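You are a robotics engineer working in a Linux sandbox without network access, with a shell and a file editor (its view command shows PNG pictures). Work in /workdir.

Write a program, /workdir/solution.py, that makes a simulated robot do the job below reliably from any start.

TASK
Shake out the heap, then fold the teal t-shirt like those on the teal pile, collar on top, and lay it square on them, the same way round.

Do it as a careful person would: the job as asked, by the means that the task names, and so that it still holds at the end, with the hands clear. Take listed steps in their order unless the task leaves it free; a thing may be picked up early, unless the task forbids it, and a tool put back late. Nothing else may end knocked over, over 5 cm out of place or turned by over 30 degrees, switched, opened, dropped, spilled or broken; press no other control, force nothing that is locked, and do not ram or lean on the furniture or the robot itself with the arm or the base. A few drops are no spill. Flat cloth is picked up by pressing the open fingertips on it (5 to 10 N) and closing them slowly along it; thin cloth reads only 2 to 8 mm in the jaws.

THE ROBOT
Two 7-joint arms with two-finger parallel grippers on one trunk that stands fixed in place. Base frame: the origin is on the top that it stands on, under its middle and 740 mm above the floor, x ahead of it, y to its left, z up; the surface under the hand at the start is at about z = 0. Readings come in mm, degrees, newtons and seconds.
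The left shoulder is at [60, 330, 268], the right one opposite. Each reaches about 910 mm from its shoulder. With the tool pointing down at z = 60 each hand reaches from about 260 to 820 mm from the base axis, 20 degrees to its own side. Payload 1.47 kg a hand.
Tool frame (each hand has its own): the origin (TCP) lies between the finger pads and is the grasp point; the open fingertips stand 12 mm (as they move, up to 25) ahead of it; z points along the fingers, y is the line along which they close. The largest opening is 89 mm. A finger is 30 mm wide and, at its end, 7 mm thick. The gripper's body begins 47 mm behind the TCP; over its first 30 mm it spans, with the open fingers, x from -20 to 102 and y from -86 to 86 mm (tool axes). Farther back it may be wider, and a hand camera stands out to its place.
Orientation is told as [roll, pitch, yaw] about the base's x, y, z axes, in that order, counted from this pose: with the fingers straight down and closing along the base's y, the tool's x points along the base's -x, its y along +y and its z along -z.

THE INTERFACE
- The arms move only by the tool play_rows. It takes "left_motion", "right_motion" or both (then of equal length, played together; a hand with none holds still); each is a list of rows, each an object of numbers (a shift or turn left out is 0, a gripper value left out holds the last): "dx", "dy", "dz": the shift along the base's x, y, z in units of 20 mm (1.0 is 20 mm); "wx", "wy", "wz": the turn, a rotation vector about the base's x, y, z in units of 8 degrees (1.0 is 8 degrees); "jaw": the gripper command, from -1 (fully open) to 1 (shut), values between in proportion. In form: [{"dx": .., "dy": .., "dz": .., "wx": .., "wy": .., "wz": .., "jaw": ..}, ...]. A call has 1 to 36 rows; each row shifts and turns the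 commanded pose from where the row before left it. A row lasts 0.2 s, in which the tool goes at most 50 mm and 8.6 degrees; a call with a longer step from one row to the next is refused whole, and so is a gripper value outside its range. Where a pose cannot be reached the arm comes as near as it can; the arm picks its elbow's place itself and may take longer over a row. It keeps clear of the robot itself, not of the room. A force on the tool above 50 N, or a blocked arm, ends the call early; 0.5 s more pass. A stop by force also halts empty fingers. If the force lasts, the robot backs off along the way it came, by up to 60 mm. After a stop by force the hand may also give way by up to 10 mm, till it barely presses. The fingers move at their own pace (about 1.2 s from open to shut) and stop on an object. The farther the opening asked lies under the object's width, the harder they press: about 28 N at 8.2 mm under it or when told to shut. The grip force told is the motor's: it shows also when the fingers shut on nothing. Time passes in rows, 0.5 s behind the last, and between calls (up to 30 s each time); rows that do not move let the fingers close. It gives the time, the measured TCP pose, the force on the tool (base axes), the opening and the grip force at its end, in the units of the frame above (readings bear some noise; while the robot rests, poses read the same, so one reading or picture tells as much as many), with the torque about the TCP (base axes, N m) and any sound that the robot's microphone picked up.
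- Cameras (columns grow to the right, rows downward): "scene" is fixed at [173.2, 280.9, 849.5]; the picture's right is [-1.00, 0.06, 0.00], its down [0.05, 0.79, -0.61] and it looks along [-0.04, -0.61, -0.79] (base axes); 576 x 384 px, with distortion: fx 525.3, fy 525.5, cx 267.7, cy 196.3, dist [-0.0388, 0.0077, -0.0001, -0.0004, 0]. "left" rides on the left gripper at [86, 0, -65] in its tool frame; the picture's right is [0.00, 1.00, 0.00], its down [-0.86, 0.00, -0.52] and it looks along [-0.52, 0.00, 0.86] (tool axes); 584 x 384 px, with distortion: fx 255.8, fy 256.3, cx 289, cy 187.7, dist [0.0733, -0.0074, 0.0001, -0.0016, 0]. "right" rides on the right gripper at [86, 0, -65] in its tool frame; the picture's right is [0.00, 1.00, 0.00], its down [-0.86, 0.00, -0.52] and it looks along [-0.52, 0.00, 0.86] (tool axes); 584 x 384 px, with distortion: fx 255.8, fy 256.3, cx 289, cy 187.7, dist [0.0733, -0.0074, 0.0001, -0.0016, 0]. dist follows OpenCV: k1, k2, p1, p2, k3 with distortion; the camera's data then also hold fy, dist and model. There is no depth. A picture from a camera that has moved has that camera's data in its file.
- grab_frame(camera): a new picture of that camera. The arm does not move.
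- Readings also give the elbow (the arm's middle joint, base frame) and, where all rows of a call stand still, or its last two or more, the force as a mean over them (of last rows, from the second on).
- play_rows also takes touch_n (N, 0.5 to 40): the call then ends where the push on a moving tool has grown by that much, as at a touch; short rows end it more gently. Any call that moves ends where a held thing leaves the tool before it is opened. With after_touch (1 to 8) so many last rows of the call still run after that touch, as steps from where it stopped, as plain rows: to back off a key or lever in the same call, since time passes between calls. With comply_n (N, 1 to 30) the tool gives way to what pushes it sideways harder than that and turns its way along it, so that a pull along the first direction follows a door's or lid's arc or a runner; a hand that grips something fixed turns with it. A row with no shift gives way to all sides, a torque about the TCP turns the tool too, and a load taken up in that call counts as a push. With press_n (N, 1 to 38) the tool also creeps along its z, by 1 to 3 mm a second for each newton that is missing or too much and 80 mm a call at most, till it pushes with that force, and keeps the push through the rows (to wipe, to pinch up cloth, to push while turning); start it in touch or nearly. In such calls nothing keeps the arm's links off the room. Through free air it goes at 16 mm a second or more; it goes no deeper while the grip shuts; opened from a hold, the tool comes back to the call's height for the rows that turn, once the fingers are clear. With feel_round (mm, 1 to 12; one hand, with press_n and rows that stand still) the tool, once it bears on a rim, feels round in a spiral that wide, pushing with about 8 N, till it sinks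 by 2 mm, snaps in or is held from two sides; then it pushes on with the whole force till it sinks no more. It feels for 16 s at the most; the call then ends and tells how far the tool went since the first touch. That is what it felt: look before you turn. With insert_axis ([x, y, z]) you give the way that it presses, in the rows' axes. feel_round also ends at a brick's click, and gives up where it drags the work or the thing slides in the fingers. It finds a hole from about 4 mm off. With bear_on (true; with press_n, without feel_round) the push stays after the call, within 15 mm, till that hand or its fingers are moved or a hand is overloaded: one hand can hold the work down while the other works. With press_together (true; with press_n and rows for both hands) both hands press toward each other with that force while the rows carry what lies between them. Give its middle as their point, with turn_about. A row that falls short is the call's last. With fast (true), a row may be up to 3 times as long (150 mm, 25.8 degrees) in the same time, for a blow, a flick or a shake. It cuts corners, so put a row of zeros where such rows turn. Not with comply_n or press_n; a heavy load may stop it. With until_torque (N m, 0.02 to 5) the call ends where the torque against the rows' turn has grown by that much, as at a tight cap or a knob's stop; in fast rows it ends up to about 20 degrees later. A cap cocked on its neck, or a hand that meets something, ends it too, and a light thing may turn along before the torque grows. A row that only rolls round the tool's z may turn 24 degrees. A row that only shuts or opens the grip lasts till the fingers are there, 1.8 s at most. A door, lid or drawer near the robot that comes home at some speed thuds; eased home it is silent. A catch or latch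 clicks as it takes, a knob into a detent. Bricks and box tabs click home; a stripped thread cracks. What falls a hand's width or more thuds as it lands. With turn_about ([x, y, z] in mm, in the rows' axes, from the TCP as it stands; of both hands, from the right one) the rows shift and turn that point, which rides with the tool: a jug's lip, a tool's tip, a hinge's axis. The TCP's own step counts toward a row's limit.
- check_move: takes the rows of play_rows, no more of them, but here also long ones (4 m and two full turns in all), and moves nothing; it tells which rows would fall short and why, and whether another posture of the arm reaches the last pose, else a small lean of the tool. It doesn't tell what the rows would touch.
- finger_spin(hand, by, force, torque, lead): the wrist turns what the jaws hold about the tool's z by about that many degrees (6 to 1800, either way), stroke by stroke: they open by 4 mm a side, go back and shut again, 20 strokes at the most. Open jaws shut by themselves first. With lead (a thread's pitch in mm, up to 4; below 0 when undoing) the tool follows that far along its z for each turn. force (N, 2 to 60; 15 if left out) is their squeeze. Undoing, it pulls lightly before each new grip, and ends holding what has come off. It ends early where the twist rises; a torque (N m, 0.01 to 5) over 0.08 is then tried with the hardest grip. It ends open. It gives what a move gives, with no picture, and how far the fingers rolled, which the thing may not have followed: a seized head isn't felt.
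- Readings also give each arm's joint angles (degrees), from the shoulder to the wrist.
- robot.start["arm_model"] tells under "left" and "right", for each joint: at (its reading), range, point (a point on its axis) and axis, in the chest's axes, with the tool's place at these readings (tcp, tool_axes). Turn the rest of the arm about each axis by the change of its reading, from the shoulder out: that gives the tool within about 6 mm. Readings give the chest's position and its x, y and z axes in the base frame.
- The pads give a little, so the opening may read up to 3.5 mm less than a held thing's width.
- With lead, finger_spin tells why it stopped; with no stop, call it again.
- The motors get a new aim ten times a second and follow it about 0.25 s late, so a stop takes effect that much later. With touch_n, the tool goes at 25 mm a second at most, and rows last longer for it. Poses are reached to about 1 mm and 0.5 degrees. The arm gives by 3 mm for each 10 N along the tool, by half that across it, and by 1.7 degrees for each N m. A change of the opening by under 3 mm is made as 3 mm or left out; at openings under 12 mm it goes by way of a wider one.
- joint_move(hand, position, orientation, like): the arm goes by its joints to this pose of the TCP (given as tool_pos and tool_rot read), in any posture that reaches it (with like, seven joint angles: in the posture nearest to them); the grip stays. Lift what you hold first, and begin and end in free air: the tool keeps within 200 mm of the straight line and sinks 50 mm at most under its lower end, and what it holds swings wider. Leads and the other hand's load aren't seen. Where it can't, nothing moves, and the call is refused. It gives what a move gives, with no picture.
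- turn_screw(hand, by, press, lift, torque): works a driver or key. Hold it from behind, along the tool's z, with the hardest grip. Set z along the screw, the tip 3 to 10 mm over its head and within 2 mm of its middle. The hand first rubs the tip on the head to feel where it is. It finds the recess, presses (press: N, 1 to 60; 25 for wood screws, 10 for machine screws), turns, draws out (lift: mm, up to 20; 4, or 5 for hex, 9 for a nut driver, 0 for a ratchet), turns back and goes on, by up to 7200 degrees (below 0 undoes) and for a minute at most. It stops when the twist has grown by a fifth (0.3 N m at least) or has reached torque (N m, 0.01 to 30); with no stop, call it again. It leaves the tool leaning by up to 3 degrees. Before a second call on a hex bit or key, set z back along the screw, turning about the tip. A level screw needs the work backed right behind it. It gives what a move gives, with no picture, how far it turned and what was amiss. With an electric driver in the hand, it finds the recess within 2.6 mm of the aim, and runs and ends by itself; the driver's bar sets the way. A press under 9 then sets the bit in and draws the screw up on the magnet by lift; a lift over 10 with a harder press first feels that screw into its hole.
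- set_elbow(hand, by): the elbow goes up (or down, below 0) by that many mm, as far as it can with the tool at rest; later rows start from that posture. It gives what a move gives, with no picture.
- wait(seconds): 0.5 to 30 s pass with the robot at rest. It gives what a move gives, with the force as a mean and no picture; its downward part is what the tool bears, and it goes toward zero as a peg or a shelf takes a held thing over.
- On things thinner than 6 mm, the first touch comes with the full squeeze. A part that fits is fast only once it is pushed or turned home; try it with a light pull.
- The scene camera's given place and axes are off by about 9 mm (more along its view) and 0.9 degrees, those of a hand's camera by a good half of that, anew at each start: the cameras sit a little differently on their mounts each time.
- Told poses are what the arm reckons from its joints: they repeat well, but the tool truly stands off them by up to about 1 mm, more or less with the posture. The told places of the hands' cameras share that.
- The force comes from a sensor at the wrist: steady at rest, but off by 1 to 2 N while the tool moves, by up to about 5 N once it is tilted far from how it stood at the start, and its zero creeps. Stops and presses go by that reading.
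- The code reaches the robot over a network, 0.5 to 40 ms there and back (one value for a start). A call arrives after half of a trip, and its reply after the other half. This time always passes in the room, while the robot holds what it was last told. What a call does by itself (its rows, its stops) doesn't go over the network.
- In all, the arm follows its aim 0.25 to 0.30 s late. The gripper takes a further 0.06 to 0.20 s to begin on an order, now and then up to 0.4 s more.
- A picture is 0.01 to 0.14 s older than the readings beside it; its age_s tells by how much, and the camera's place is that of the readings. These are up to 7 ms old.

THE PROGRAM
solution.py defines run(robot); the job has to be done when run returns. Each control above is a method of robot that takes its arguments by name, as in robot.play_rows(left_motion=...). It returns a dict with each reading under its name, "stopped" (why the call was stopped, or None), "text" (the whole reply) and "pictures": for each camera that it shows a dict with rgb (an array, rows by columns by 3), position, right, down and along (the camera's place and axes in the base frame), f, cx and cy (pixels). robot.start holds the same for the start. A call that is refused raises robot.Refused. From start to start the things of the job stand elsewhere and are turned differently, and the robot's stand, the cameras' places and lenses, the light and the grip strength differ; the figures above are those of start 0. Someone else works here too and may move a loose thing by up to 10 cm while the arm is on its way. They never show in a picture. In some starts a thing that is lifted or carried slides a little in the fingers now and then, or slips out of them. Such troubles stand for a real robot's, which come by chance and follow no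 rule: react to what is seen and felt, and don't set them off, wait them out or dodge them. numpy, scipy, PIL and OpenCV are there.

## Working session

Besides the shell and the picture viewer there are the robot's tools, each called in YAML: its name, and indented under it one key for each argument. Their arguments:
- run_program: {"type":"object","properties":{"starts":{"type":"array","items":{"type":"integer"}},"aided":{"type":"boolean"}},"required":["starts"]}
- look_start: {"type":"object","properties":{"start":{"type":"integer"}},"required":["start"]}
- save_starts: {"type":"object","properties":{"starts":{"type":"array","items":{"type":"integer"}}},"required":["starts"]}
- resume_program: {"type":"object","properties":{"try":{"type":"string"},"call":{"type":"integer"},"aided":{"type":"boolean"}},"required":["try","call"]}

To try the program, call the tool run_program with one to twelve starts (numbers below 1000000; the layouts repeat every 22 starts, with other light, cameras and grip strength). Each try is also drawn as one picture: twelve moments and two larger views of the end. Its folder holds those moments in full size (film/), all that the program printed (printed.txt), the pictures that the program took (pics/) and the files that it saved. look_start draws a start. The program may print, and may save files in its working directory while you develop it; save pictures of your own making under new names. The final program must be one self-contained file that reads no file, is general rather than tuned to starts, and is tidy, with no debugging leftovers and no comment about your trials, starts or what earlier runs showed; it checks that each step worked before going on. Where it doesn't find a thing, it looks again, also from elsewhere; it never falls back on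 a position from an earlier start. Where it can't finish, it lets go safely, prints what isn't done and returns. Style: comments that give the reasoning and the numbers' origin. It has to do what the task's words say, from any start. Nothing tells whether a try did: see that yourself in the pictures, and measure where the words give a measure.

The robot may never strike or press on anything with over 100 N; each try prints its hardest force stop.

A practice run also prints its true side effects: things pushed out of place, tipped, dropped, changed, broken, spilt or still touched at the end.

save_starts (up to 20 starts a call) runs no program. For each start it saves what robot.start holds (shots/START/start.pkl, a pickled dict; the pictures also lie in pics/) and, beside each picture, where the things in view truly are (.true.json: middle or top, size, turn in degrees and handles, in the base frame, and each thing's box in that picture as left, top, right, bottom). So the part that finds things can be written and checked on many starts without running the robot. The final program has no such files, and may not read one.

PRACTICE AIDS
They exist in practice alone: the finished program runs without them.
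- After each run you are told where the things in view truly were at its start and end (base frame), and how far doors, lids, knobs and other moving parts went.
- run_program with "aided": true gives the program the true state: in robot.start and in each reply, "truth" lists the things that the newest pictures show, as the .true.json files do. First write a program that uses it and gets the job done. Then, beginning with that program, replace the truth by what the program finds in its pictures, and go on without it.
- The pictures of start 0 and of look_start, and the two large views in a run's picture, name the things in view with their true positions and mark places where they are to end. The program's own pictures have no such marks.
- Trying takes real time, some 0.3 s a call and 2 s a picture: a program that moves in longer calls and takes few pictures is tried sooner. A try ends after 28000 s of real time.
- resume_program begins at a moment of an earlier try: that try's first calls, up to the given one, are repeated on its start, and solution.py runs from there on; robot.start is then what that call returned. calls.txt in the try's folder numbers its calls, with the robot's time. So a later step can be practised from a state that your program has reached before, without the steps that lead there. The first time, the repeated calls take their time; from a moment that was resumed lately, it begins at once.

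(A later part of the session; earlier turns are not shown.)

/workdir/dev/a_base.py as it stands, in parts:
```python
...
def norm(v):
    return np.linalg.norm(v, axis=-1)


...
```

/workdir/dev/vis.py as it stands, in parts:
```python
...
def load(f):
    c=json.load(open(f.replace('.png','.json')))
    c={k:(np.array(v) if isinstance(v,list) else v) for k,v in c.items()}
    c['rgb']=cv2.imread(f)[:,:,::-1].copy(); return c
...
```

View /workdir/pics/b.png

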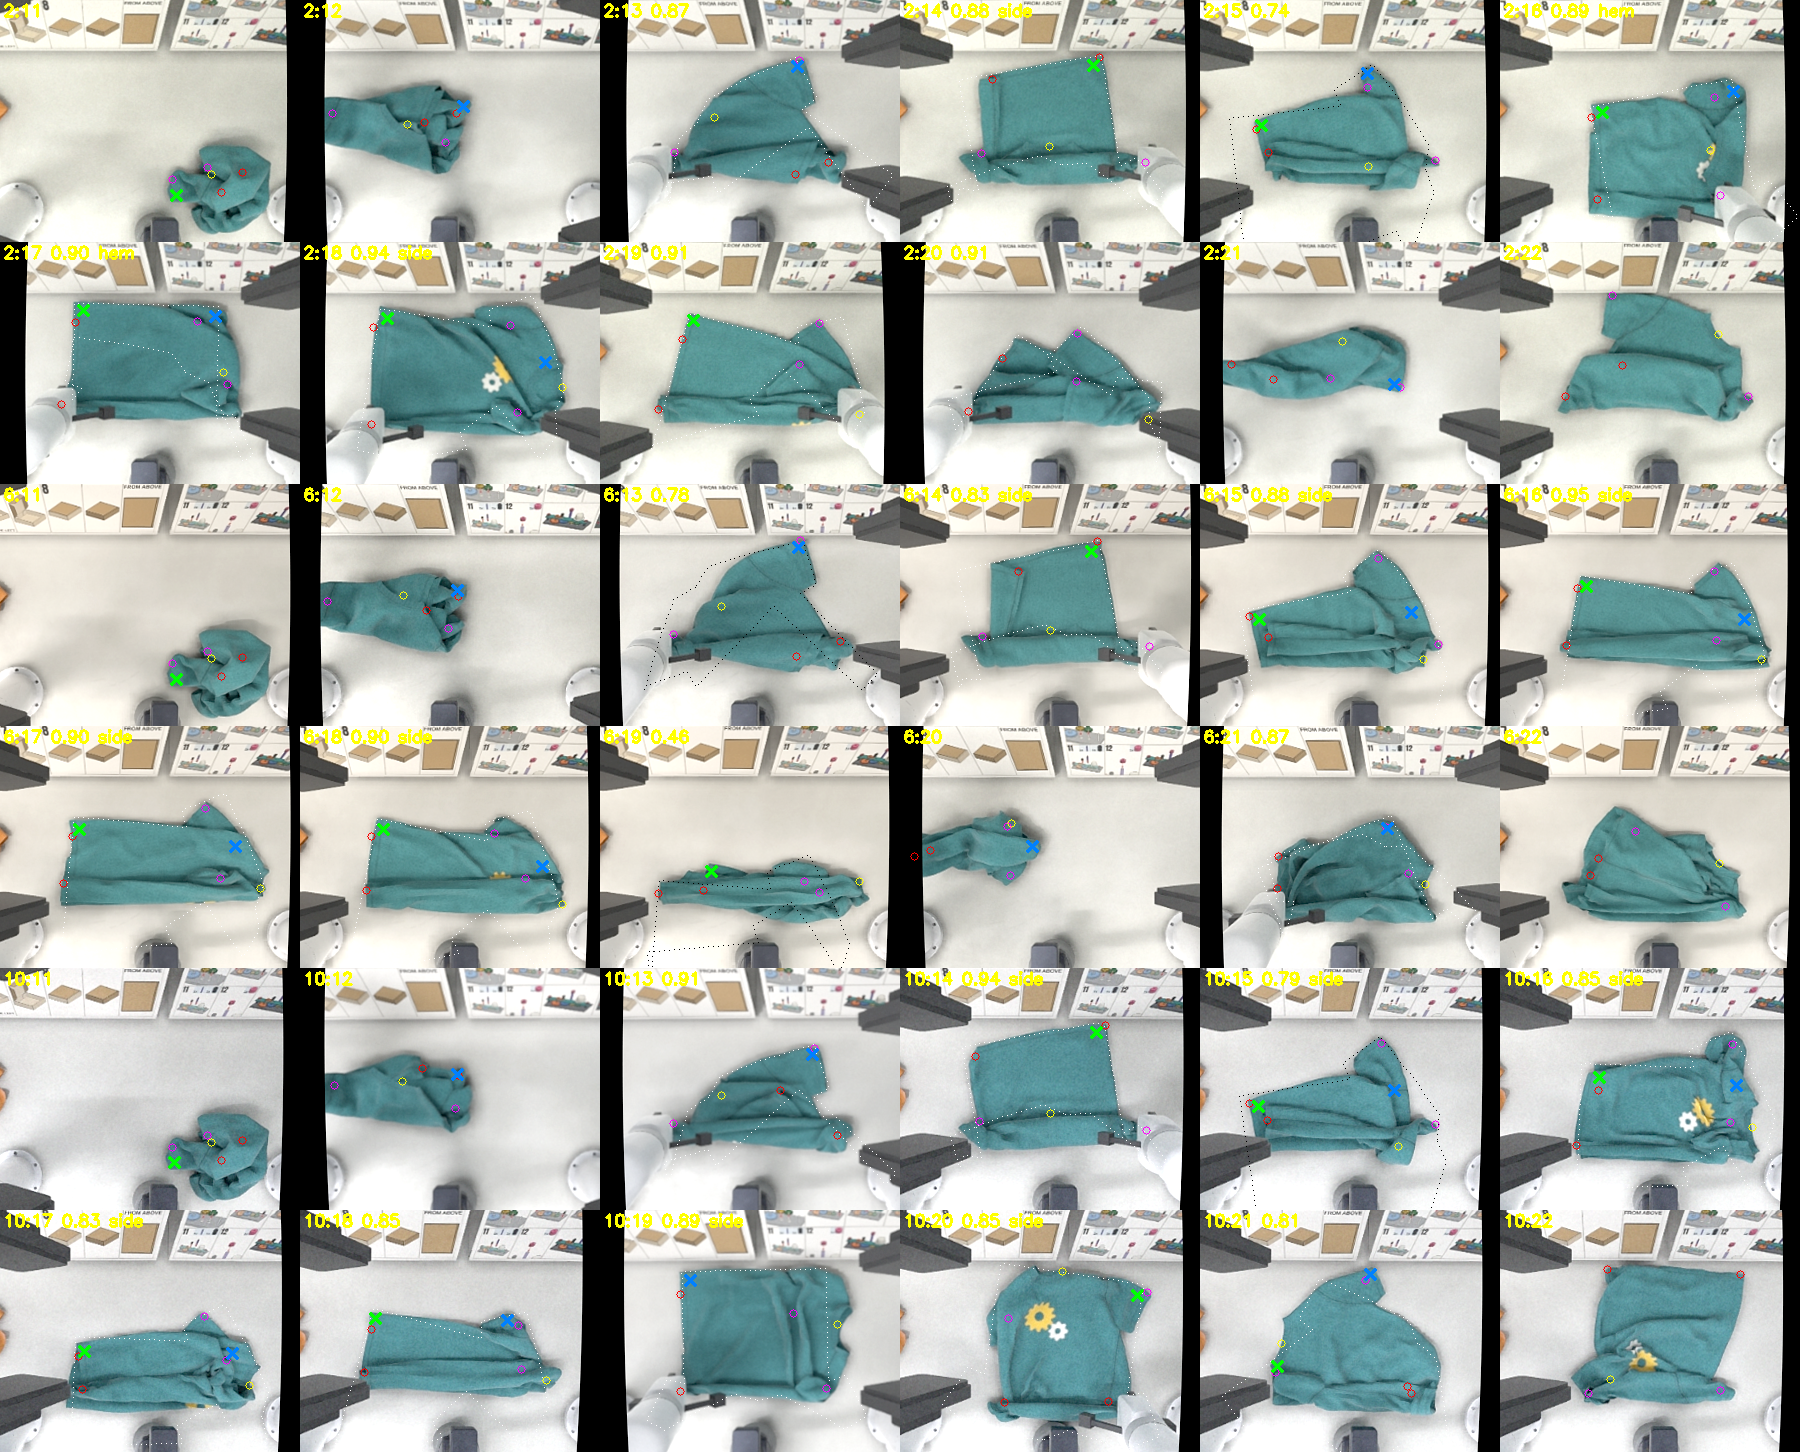

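View /workdir/pics/c.png

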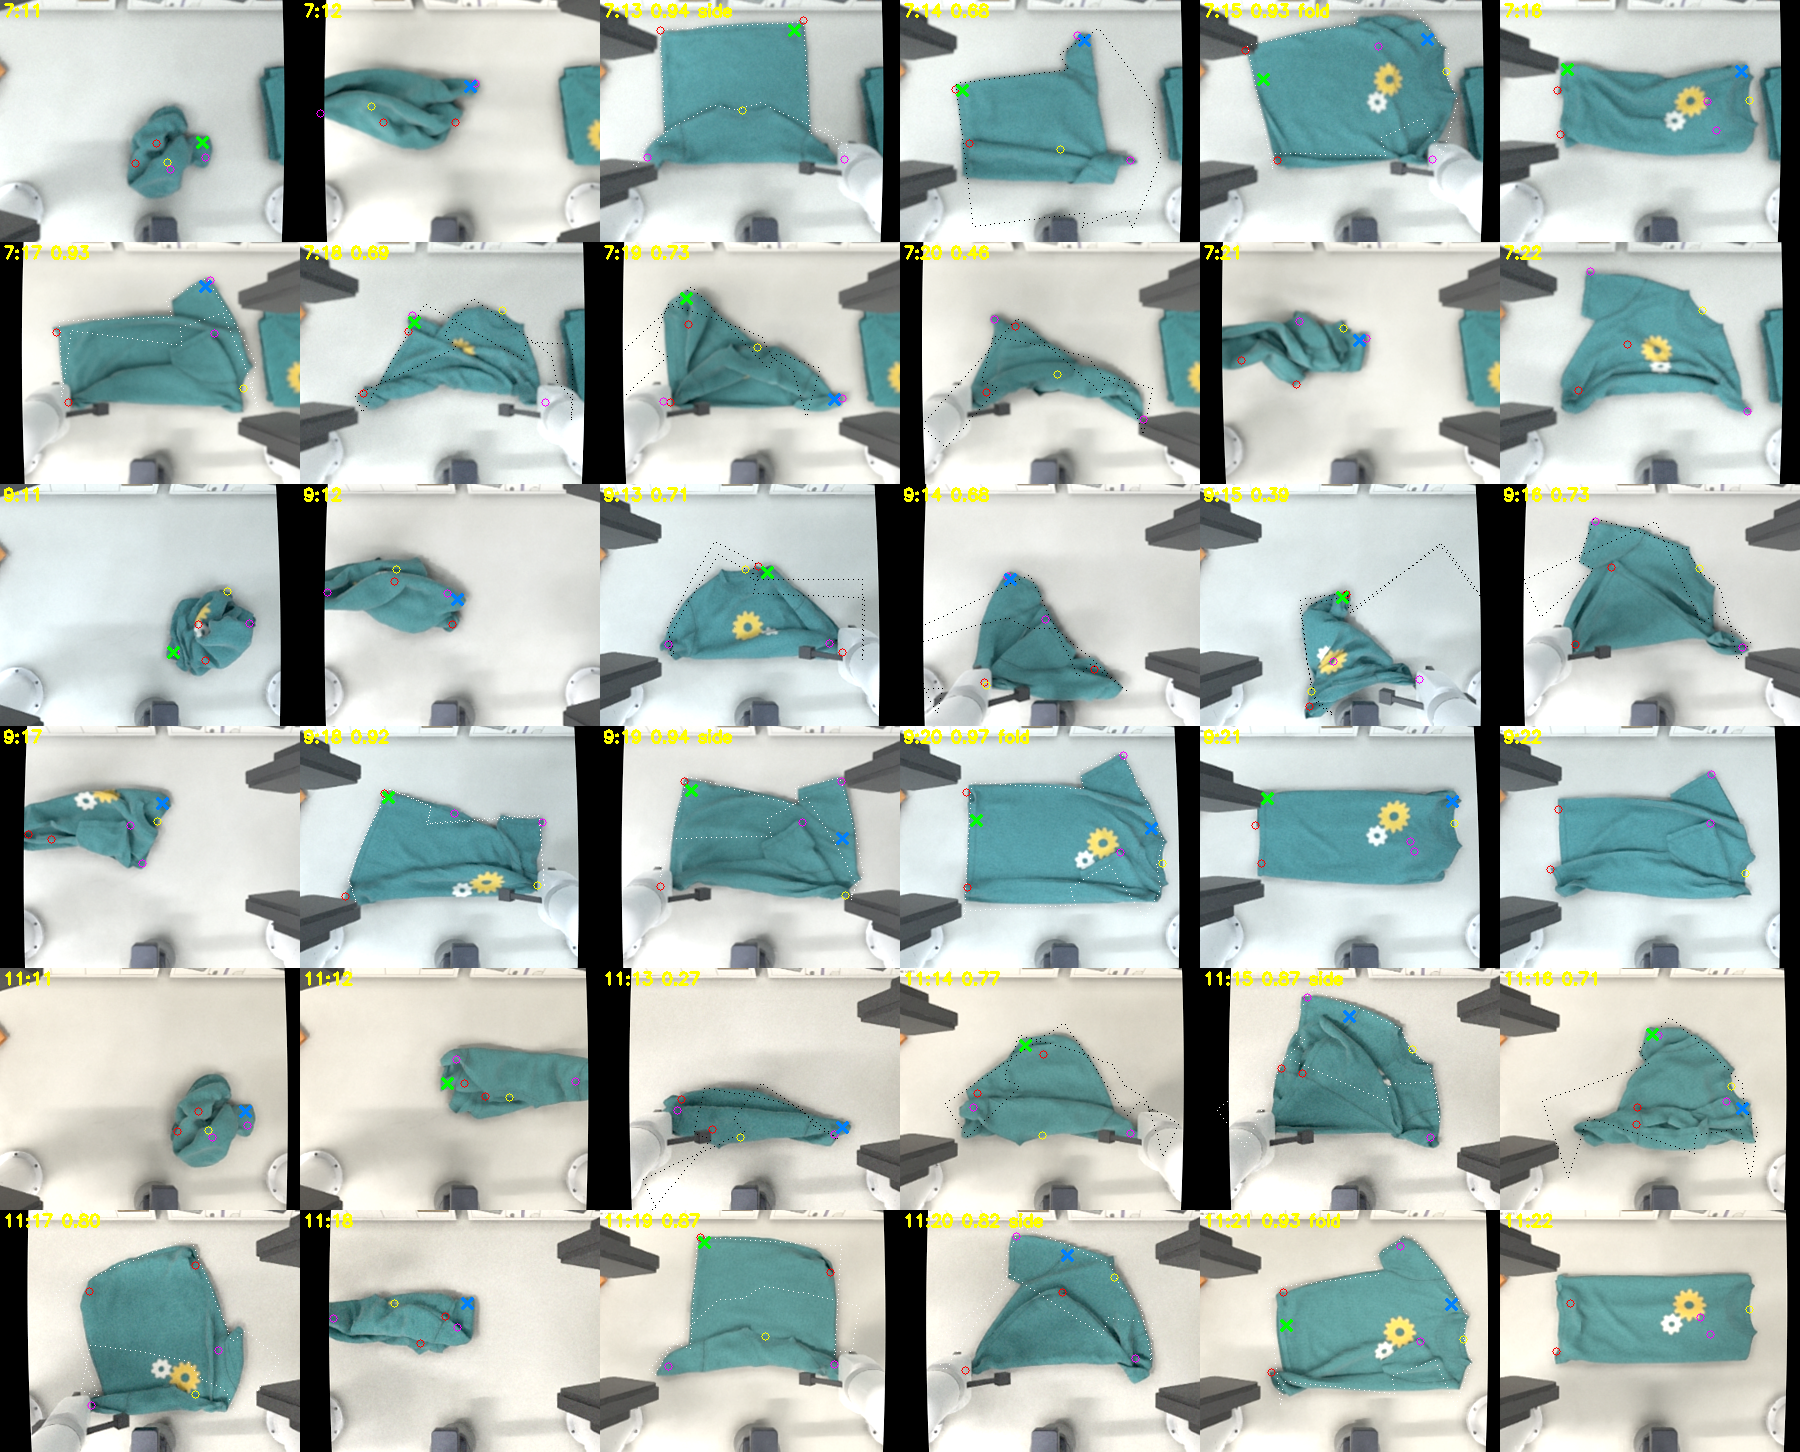

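View /workdir/pics/a.png

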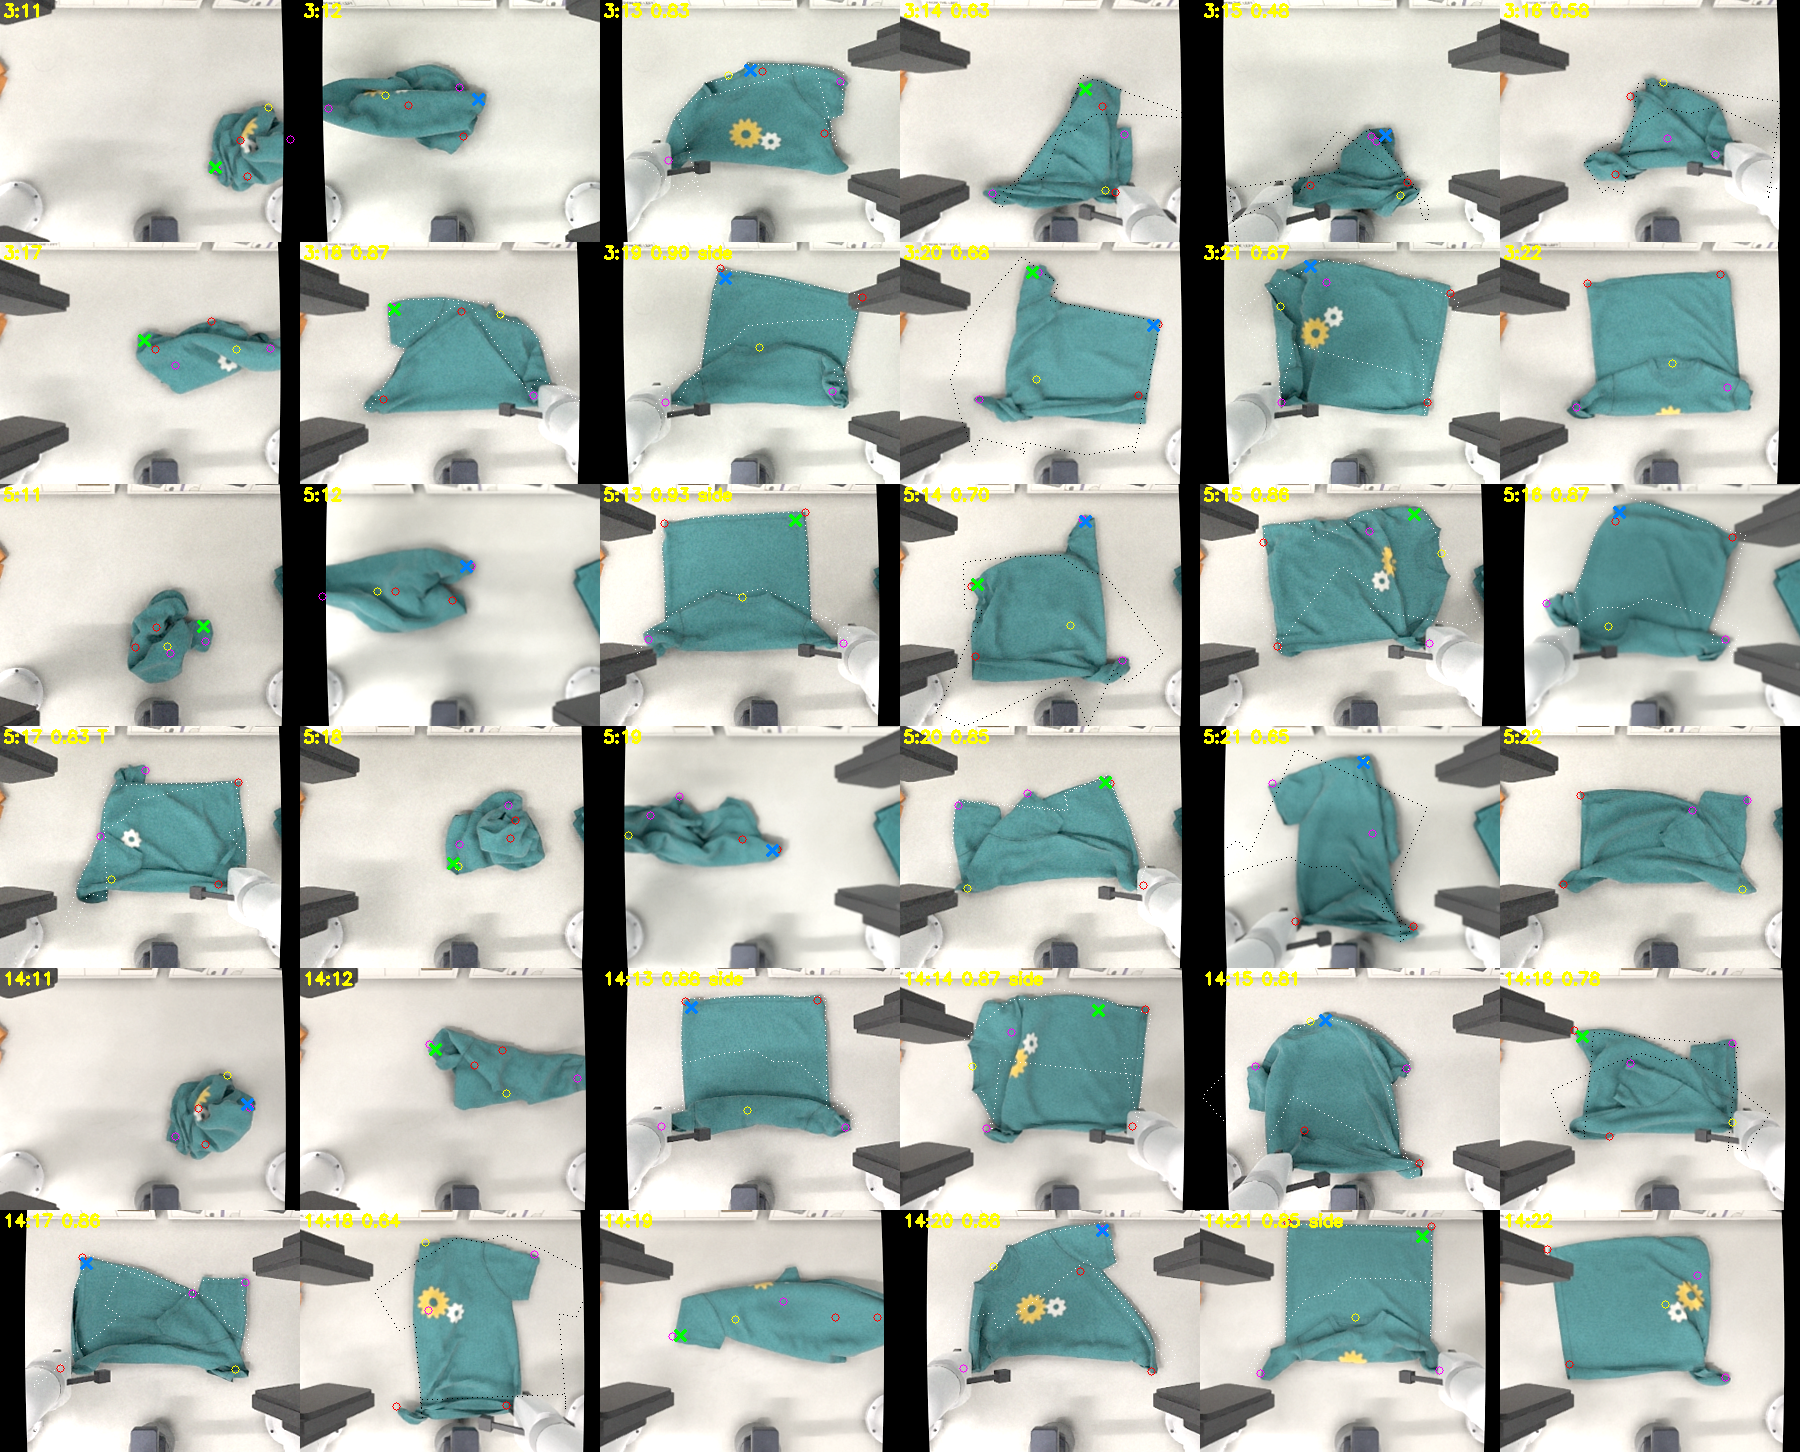

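```bash
cd /workdir; ls runs/018_start14/ runs/017_start14 | head -60; python dev/orth.py 024:0:18,19 018:14:-1 -c 3 -s 0.9 -x 100,480 -y -270,270; grep -n -A40 "^look 18" runs/024_start0/log.txt | cut -c1-200 | head -70
```

```text
runs/017_start14:
calls.txt
film
film.png
l014.pkl
log.txt
pics
printed.txt
s014.pkl
s015.pkl
s016.pkl
s017.pkl
s018.pkl
s019.pkl
s020.pkl
solution.py
v014.pkl
v015.pkl
v016.pkl
v017.pkl
v018.pkl
v019.pkl
v020.pkl

runs/018_start14/:
calls.txt
film
film.png
log.txt
pics
printed.txt
s015.pkl
s016.pkl
s017.pkl
s018.pkl
s019.pkl
s020.pkl
solution.py
v015.pkl
v016.pkl
v017.pkl
v018.pkl
v019.pkl
v020.pkl
309:look 18 c119 [[228, -237, 2], [357, -215, 6], [260, 141, 1], [279, 101, 1]] neck [306.0, 239.0, 2.0] 0.56
310-# block <[299.   0.] 90.5 [466. 216.]> fill 0.98 out 10 gear [ 89.8 -13.8] [ 6 83 73 19 42 81]
311-# lie area 98 print 3268.0
312-# hold half <[330. -50.] 90.0 [232. 205.]>
313-# pinch {'left': <[213.  11.  31.] 1 [0. 0.]>, 'right': <[385.  13.  31.] -179 [-0. -0.]>}
314-[1766|251.2|c121] play 15 {}
315-     l <[212.  12.  32.] 1 [-0. -0.]> F [-0.1, 0.4, 1.8] gap 49.6 0.2 [57, 2, 7, 153, 0, 24, -115]
316-     r <[385.  14.  32.] -179 [0. 0.]> F [0.2, -0.3, 0.2] gap 49.6 0.1 [30, 20, 16, 128, -10, 33, 53]
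317-[1813|254.6|c122] play 4 {'press_n': 5}
318-     l <[212.  11.  32.] 1 [0. 0.]> F [0.4, 0.6, 4.9] gap 6.0 19.5 [57, 2, 7, 153, -2, 24, -113]
319-     r <[386.  14.  29.] -179 [0. 0.]> F [0.6, -0.4, 5.3] gap 6.4 18.6 [30, 21, 16, 128, -11, 32, 54]
320-[1901|262.4|c123] play 36 {}
321-     l <[ 243. -117.   77.] -0 [-0.  0.]> F [0.0, 0.0, 0.3] gap 6.0 19.4 [61, 16, 7, 125, -2, 40, -111]
322-     r <[ 415. -118.   76.] -180 [-0.  0.]> F [0.3, -0.3, 0.1] gap 6.4 18.4 [19, 5, 12, 140, -1, 36, 32]
323-[1917|263.6|c124] play 3 {}
324-     l <[ 244. -155.   39.] 0 [-0.  0.]> F [-0.1, 1.5, 3.0] gap 6.0 19.3 [62, 26, 7, 117, -4, 38, -108]
325-     r <[ 415. -157.   38.] -180 [-0.  0.]> F [0.3, 0.1, 1.0] gap 6.4 17.9 [16, 8, 9, 144, -2, 28, 28]
326-[1931|264.8|c125] play 1 {}
327-     l <[ 244. -155.   38.] -0 [-0.  0.]> F [-0.2, -0.2, 1.1] gap 30.0 0.1 [62, 26, 7, 117, -5, 38, -108]
328-     r <[ 415. -157.   38.] -180 [-0.  0.]> F [0.4, -0.5, 0.3] gap 30.4 0.0 [16, 8, 9, 144, -2, 28, 28]
329-[1944|268.6|c127] play 16 {}
330-     l <[279. 172. 528.] 90 [  0. -31.]> F [0.0, 0.4, -0.2] gap 30.0 0.1 [39, -42, -14, 109, 18, 97, -58]
331-     r <[ 299. -270.  288.] -90 [ 0. -1.]> F [0.3, -0.2, 0.0] gap 30.4 0.0 [28, -48, -9, 145, -8, 83, -67]
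332-look 19 c128 [[204, 48, 4], [425, 41, 2], [326, -23, 8], [259, -24, 12]] neck [343.0, 58.0, 2.0] 0.33
333-# block <[332. -62.] 89.8 [231. 256.]> fill 0.97 out 10 gear [-39.  -13.3] [ 10 391  75  31  20  78]
334-# lie area 57 print 3264.0
335-[1946|270.7|c130] play 6 {}
336-     l <[279. 172. 528.] 90 [  0. -31.]> F [0.1, 0.4, -0.2] gap 30.0 0.0 [39, -42, -14, 109, 18, 97, -58]
337-     r <[ 329. -401.  398.] -90 [ 0. 20.]> F [0.3, -0.2, 0.2] gap 30.4 0.0 [28, -43, -36, 118, -4, 98, -90]
338-# pinch {'left': <[222.  36.  31.] 146 [-0.  0.]>}
339-[1952|273.7|c132] play 12 {}
340-     l <[222.  37.  30.] 146 [0. 0.]> F [0.3, 0.3, 0.3] gap 50.0 0.0 [11, 0, 50, 157, -1, 23, 28]
341-     r <[ 329. -401.  398.] -90 [ 0. 19.]> F [0.3, -0.3, 0.2] gap 30.4 0.1 [28, -43, -36, 118, -4, 98, -89]
342-[1985|276.9|c133] play 4 {'press_n': 5}
343-     l <[222.  36.  28.] 146 [ 1. -0.]> F [-0.1, 0.2, 5.6] gap 4.8 27.4 [11, 1, 50, 157, -2, 22, 29]
344-     r <[ 329. -401.  398.] -90 [ 0. 19.]> F [0.3, -0.1, 0.2] gap 30.4 0.1 [28, -43, -36, 118, -4, 98, -90]
345-# trail left
346-[2034|281.1|c134] play 18 {}
347-     l <[300. -60. 658.] 90 [ -0. -50.]> F [0.4, 0.0, -0.6] gap 4.3 28.1 [31, -16, 7, 81, 39, 81, -46]
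348-     r <[ 329. -401.  398.] -90 [ 0. 19.]> F [0.3, -0.2, 0.2] gap 30.4 0.0 [28, -43, -36, 118, -4, 98, -90]
349-[2048|283.2|c135] play 7 {'fast': True}
```

View /workdir/pics/a.png

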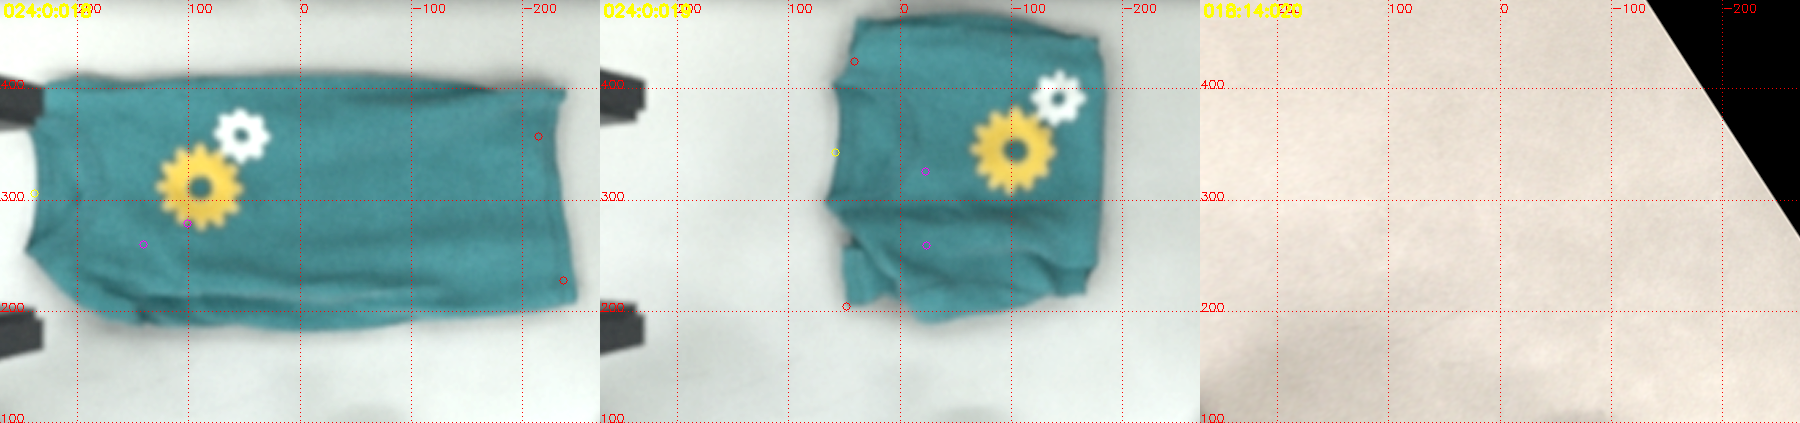

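```bash
cd /workdir; grep -v "^    " runs/018_start14/log.txt | cut -c1-220 | head -70; python dev/orth.py 018:14:1,2,3 -c 3 -s 0.9 -x 100,480 -y -270,270; cat old/dev_024/e_job.py | head -0; ls old; ls runs/018_start14/film runs/024_start0/film
```

```text
look 15 c2 [[254, -230, 2], [352, -219, 2], [295, 162, 6], [353, 108, 7]] neck [264.0, 238.0, 2.0] 0.53
# block <[297.   3.] 90.0 [464. 200.] 0.98 11> [87.9 32.4] 877
# pinch {'left': <[219.   7.  31.] 0 [0. 0.]>, 'right': <[375.   7.  31.] -180 [-0. -0.]>}
[122|180.9|c4] play 15 {}
[155|187.1|c5] play 4 {'press_n': 5}
[199|194.7|c6] play 35 {}
[207|195.8|c7] play 1 {}
[215|199.6|c9] play 16 {}
look 16 c10 [[234, 125, 7], [408, 101, 15], [323, 76, 7], [306, 33, 11]] neck [260.0, 130.0, 4.0] 0.3
# block <[301.  11.] 90.0 [233. 225.] 0.97 11> [-32.  37.] 854
[218|201.9|c11] play 7 {}
# pinch {'right': <[301. -83.  34.] -180 [-12.  -0.]>}
[222|205.5|c13] play 15 {}
[236|208.1|c14] play 4 {'press_n': 5}
[275|216.0|c15] play 36 {}
[279|216.9|c16] play 1 {}
look 17 c17 [[474, -501, 102], [445, -563, 89], [452, -606, 92], [485, -538, 204]] neck [479.0, -498.0, 113.0] 0.1
look 18 c18 [[468, -501, 102], [442, -560, 89], [451, -601, 91], [484, -537, 203]] neck [475.0, -499.0, 114.0] 0.1
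[307|222.0|c19] play 22 {}
[314|223.3|c20] play 1 {}
[319|224.9|c21] play 5 {}
[321|230.2|c22] play 24 {}
look 19 c23 [[341, -494, 50], [341, -591, 53], [323, -625, 24], [246, -505, 55]] neck [340.0, -488.0, 53.0] 0.26
# result [<[ 234. -503.] -11.3 [226. 209.] 0.93 9>] <[ 241. -502.] -7.1 [223. 198.] 0.98 4>
look 20 c24 [[341, -494, 50], [341, -591, 53], [323, -625, 24], [246, -505, 55]] neck [340.0, -488.0, 53.0] 0.26
bot.py
dev_013
dev_023
dev_024
exp1.py
exp2.py
exp3.py
exp_021.py
exp_022.py
kin.py
runs/018_start14/film:
00_145s.png
01_154s.png
02_164s.png
03_175s.png
04_187s.png
05_200s.png
06_200s.png
07_216s.png
08_217s.png
09_230s.png
10_230s.png
11_230s.png

runs/024_start0/film:
00_0s.png
01_18s.png
02_41s.png
03_61s.png
04_80s.png
05_107s.png
06_133s.png
07_175s.png
08_212s.png
09_262s.png
10_330s.png
11_367s.png
```

View /workdir/pics/a.png

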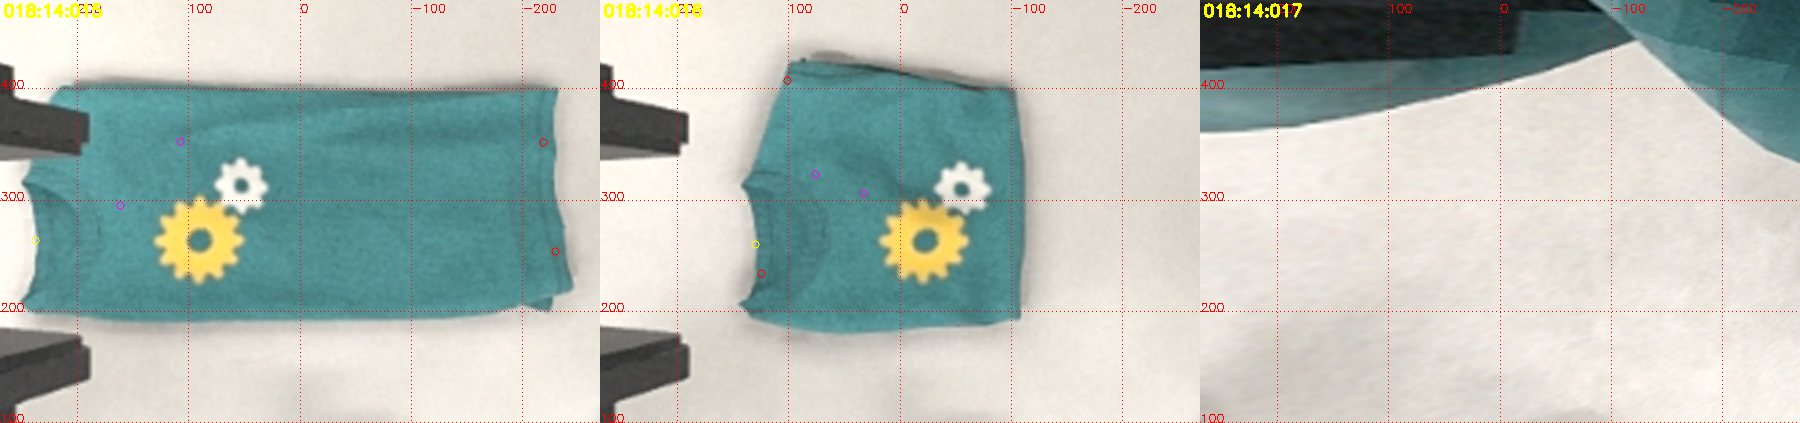

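```bash
cd /workdir; python - <<'E'
import json,glob
for s in (14,0,5):
  for f in glob.glob(f'shots/{s}/pics/*scene.true.json'):
    d=json.load(open(f))
    for t in (d if isinstance(d,list) else d.get('things',d)):
        if 'shirt' in t['name'] or 'pile' in t['name']: print(s,t)
E
tail -30 runs/018_start14/printed.txt; cat old/exp_022.py | head -60
```

```text
14 {'name': 'teal t-shirt', 'centre': [210.0, -127.0, 36.0], 'corners': [[103.0, -102.0, 12.0], [220.0, -241.0, 5.0], [308.0, -157.0, 2.0], [147.0, -26.0, 10.0]], 'top_z': 132.0, 'own_corners': [[137.0, -123.0, 3.0], [222.0, -106.0, 20.0], [226.0, -228.0, 1.0], [156.0, -50.0, 1.0]], 'lies_open': 0.17, 'neck': [303.0, -175.0, 3.0], 'box': [191, 258, 287, 366]}
14 {'name': 'folded teal t-shirt', 'centre': [243.0, -501.0, 31.0], 'size': [215.0, 244.0, 21.0], 'yaw': -97.0, 'tilt': 0, 'foot_top_z': [21.0, 41.0]}
14 {'name': 'folded teal t-shirt', 'centre': [252.0, -504.0, 10.0], 'size': [215.0, 244.0, 21.0], 'yaw': -100.0, 'tilt': 0, 'foot_top_z': [-2.0, 22.0]}
0 {'name': 'teal t-shirt', 'centre': [170.0, -102.0, 35.0], 'corners': [[55.0, -73.0, 3.0], [221.0, -188.0, 61.0], [266.0, -105.0, 33.0], [151.0, 21.0, 5.0]], 'top_z': 103.0, 'own_corners': [[195.0, -163.0, 1.0], [147.0, -112.0, 1.0], [180.0, 5.0, 1.0], [209.0, -78.0, 1.0]], 'lies_open': 0.17, 'neck': [191.0, -87.0, 77.0], 'box': [203, 269, 332, 403]}
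0 {'name': 'folded teal t-shirt', 'centre': [84.0, -526.0, 31.0], 'size': [215.0, 244.0, 21.0], 'yaw': -84.0, 'tilt': 0, 'foot_top_z': [21.0, 41.0], 'box': [235, 107, 351, 180]}
0 {'name': 'folded teal t-shirt', 'centre': [96.0, -517.0, 10.0], 'size': [215.0, 244.0, 21.0], 'yaw': -86.0, 'tilt': 0, 'foot_top_z': [-2.0, 22.0], 'box': [234, 126, 346, 188]}
5 {'name': 'teal t-shirt', 'centre': [192.0, -15.0, 35.0], 'corners': [[96.0, -13.0, 33.0], [211.0, -138.0, 5.0], [307.0, -45.0, 3.0], [141.0, 70.0, 61.0]], 'top_z': 104.0, 'own_corners': [[167.0, 45.0, 1.0], [215.0, -6.0, 1.0], [182.0, -123.0, 1.0], [153.0, -39.0, 1.0]], 'lies_open': 0.17, 'neck': [171.0, -31.0, 77.0], 'box': [226, 259, 334, 357]}
5 {'name': 'folded teal t-shirt', 'centre': [280.0, -420.0, 31.0], 'size': [215.0, 244.0, 21.0], 'yaw': -66.0, 'tilt': 0, 'foot_top_z': [21.0, 41.0], 'box': [323, 139, 446, 217]}
5 {'name': 'folded teal t-shirt', 'centre': [288.0, -411.0, 10.0], 'size': [215.0, 244.0, 21.0], 'yaw': -68.0, 'tilt': 0, 'foot_top_z': [-2.0, 22.0], 'box': [318, 159, 427, 227]}
import sys; sys.path.insert(0,'/workdir/dev')
import dbg
from e_job import *
def drag(self, spot, across, marks, opening=60, yaw=-180):
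    arms=self.arms; d=way(across)
    grips = {"right": Grip(spot, across, 0, opening)}
    def paths(poses):
        a = poses["right"]
        p=[a.but(p=at(spot+s*d,z),lean=a.lean-l*d) for s,z,l in marks]
        return {"right": p+[p[-1].back(70)]}
    poses = self.plan_pinch(grips, {"right": yaw}, paths)
    if not poses: raise Trouble("the arm can't carry the shirt")
    self.pinch(poses, grips)
    path = paths(poses)["right"]
    arms.go({"right": path[:-2]}, step=20)
    v=self.picture("left")
    arms.go({"right": path[-2:-1]}, step=20)
    self.let_go(["right"], 40)
    arms.go({"right": [path[-1], path[-1].but(z=280)]})
def run(robot):
    job=dbg.restore(robot,'018_start14',16)
    try:
        b=job.block(90); pile=job.pile
        drag(job,b.point(0,b.size[1]/2-22),b.heading+90,[(10,45,0),(55,50,0),(60,42,0)])
        b=job.block(90)
        drag(job,b.point(0,22-b.size[1]/2),b.heading-90,[(15,50,5),(110,125,15),(150,125,15),(170,42,15)])
        b=job.block(90)
    except Trouble as e: print(e)
```

View /workdir/start0/pics/000_scene.png

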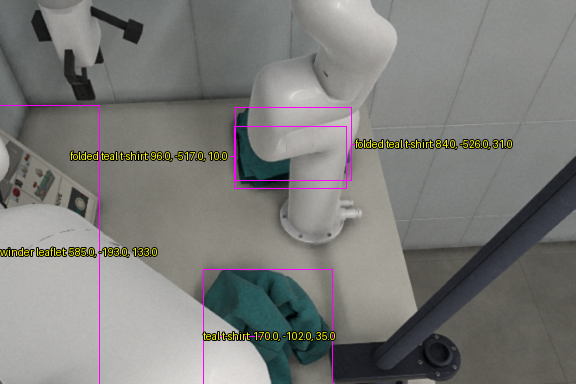

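```bash
cd /workdir; python - <<'E'
import glob,pickle,numpy as np
out=[]
for f in sorted(glob.glob('runs/0*/v0*.pkl')):
    try: c,t,*m=pickle.load(open(f,'rb'))
    except Exception as e: continue
    for q in t or []:
        if q['name']=='teal t-shirt':
            oc=np.array(q['own_corners']); n=np.array(q['neck'])
            if oc[:2,0].max()<230 and n[0]>380 and np.linalg.norm(oc[0]-oc[1])>220 and n[2]<30 and c['position'][2]>450: out.append(f); print(f,q['lies_open'])
E
```

```text
runs/013_start12/v019.pkl 0.53
runs/013_start16/v014.pkl 0.67
runs/013_start16/v021.pkl 0.63
runs/013_start7/v014.pkl 0.78
runs/024_start1/v022.pkl 0.69
runs/024_start1/v024.pkl 0.7
runs/024_start10/v020.pkl 0.63
runs/024_start14/v015.pkl 0.63
runs/024_start14/v018.pkl 0.59
runs/024_start5/v021.pkl 0.55
```

```bash
cd /workdir; python - <<'E'
import glob
for r,s,v in (('013',16,14),('013',16,21),('013',7,14),('013',12,19)):
    fs=sorted(glob.glob(f'runs/{r}_start{s}/v*.pkl')); print(r,s,[f[-7:-4] for f in fs].index(f'{v:03d}')+1)
E
python dev/orth.py 013:16:14,21 013:7:14 013:12:19 024:1:22 024:10:20 024:14:15 024:5:21 -c 4 -s 1.3 -x 40,580 -y -290,290
```

```text
013 16 14
013 16 21
013 7 14
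013 12 19
```

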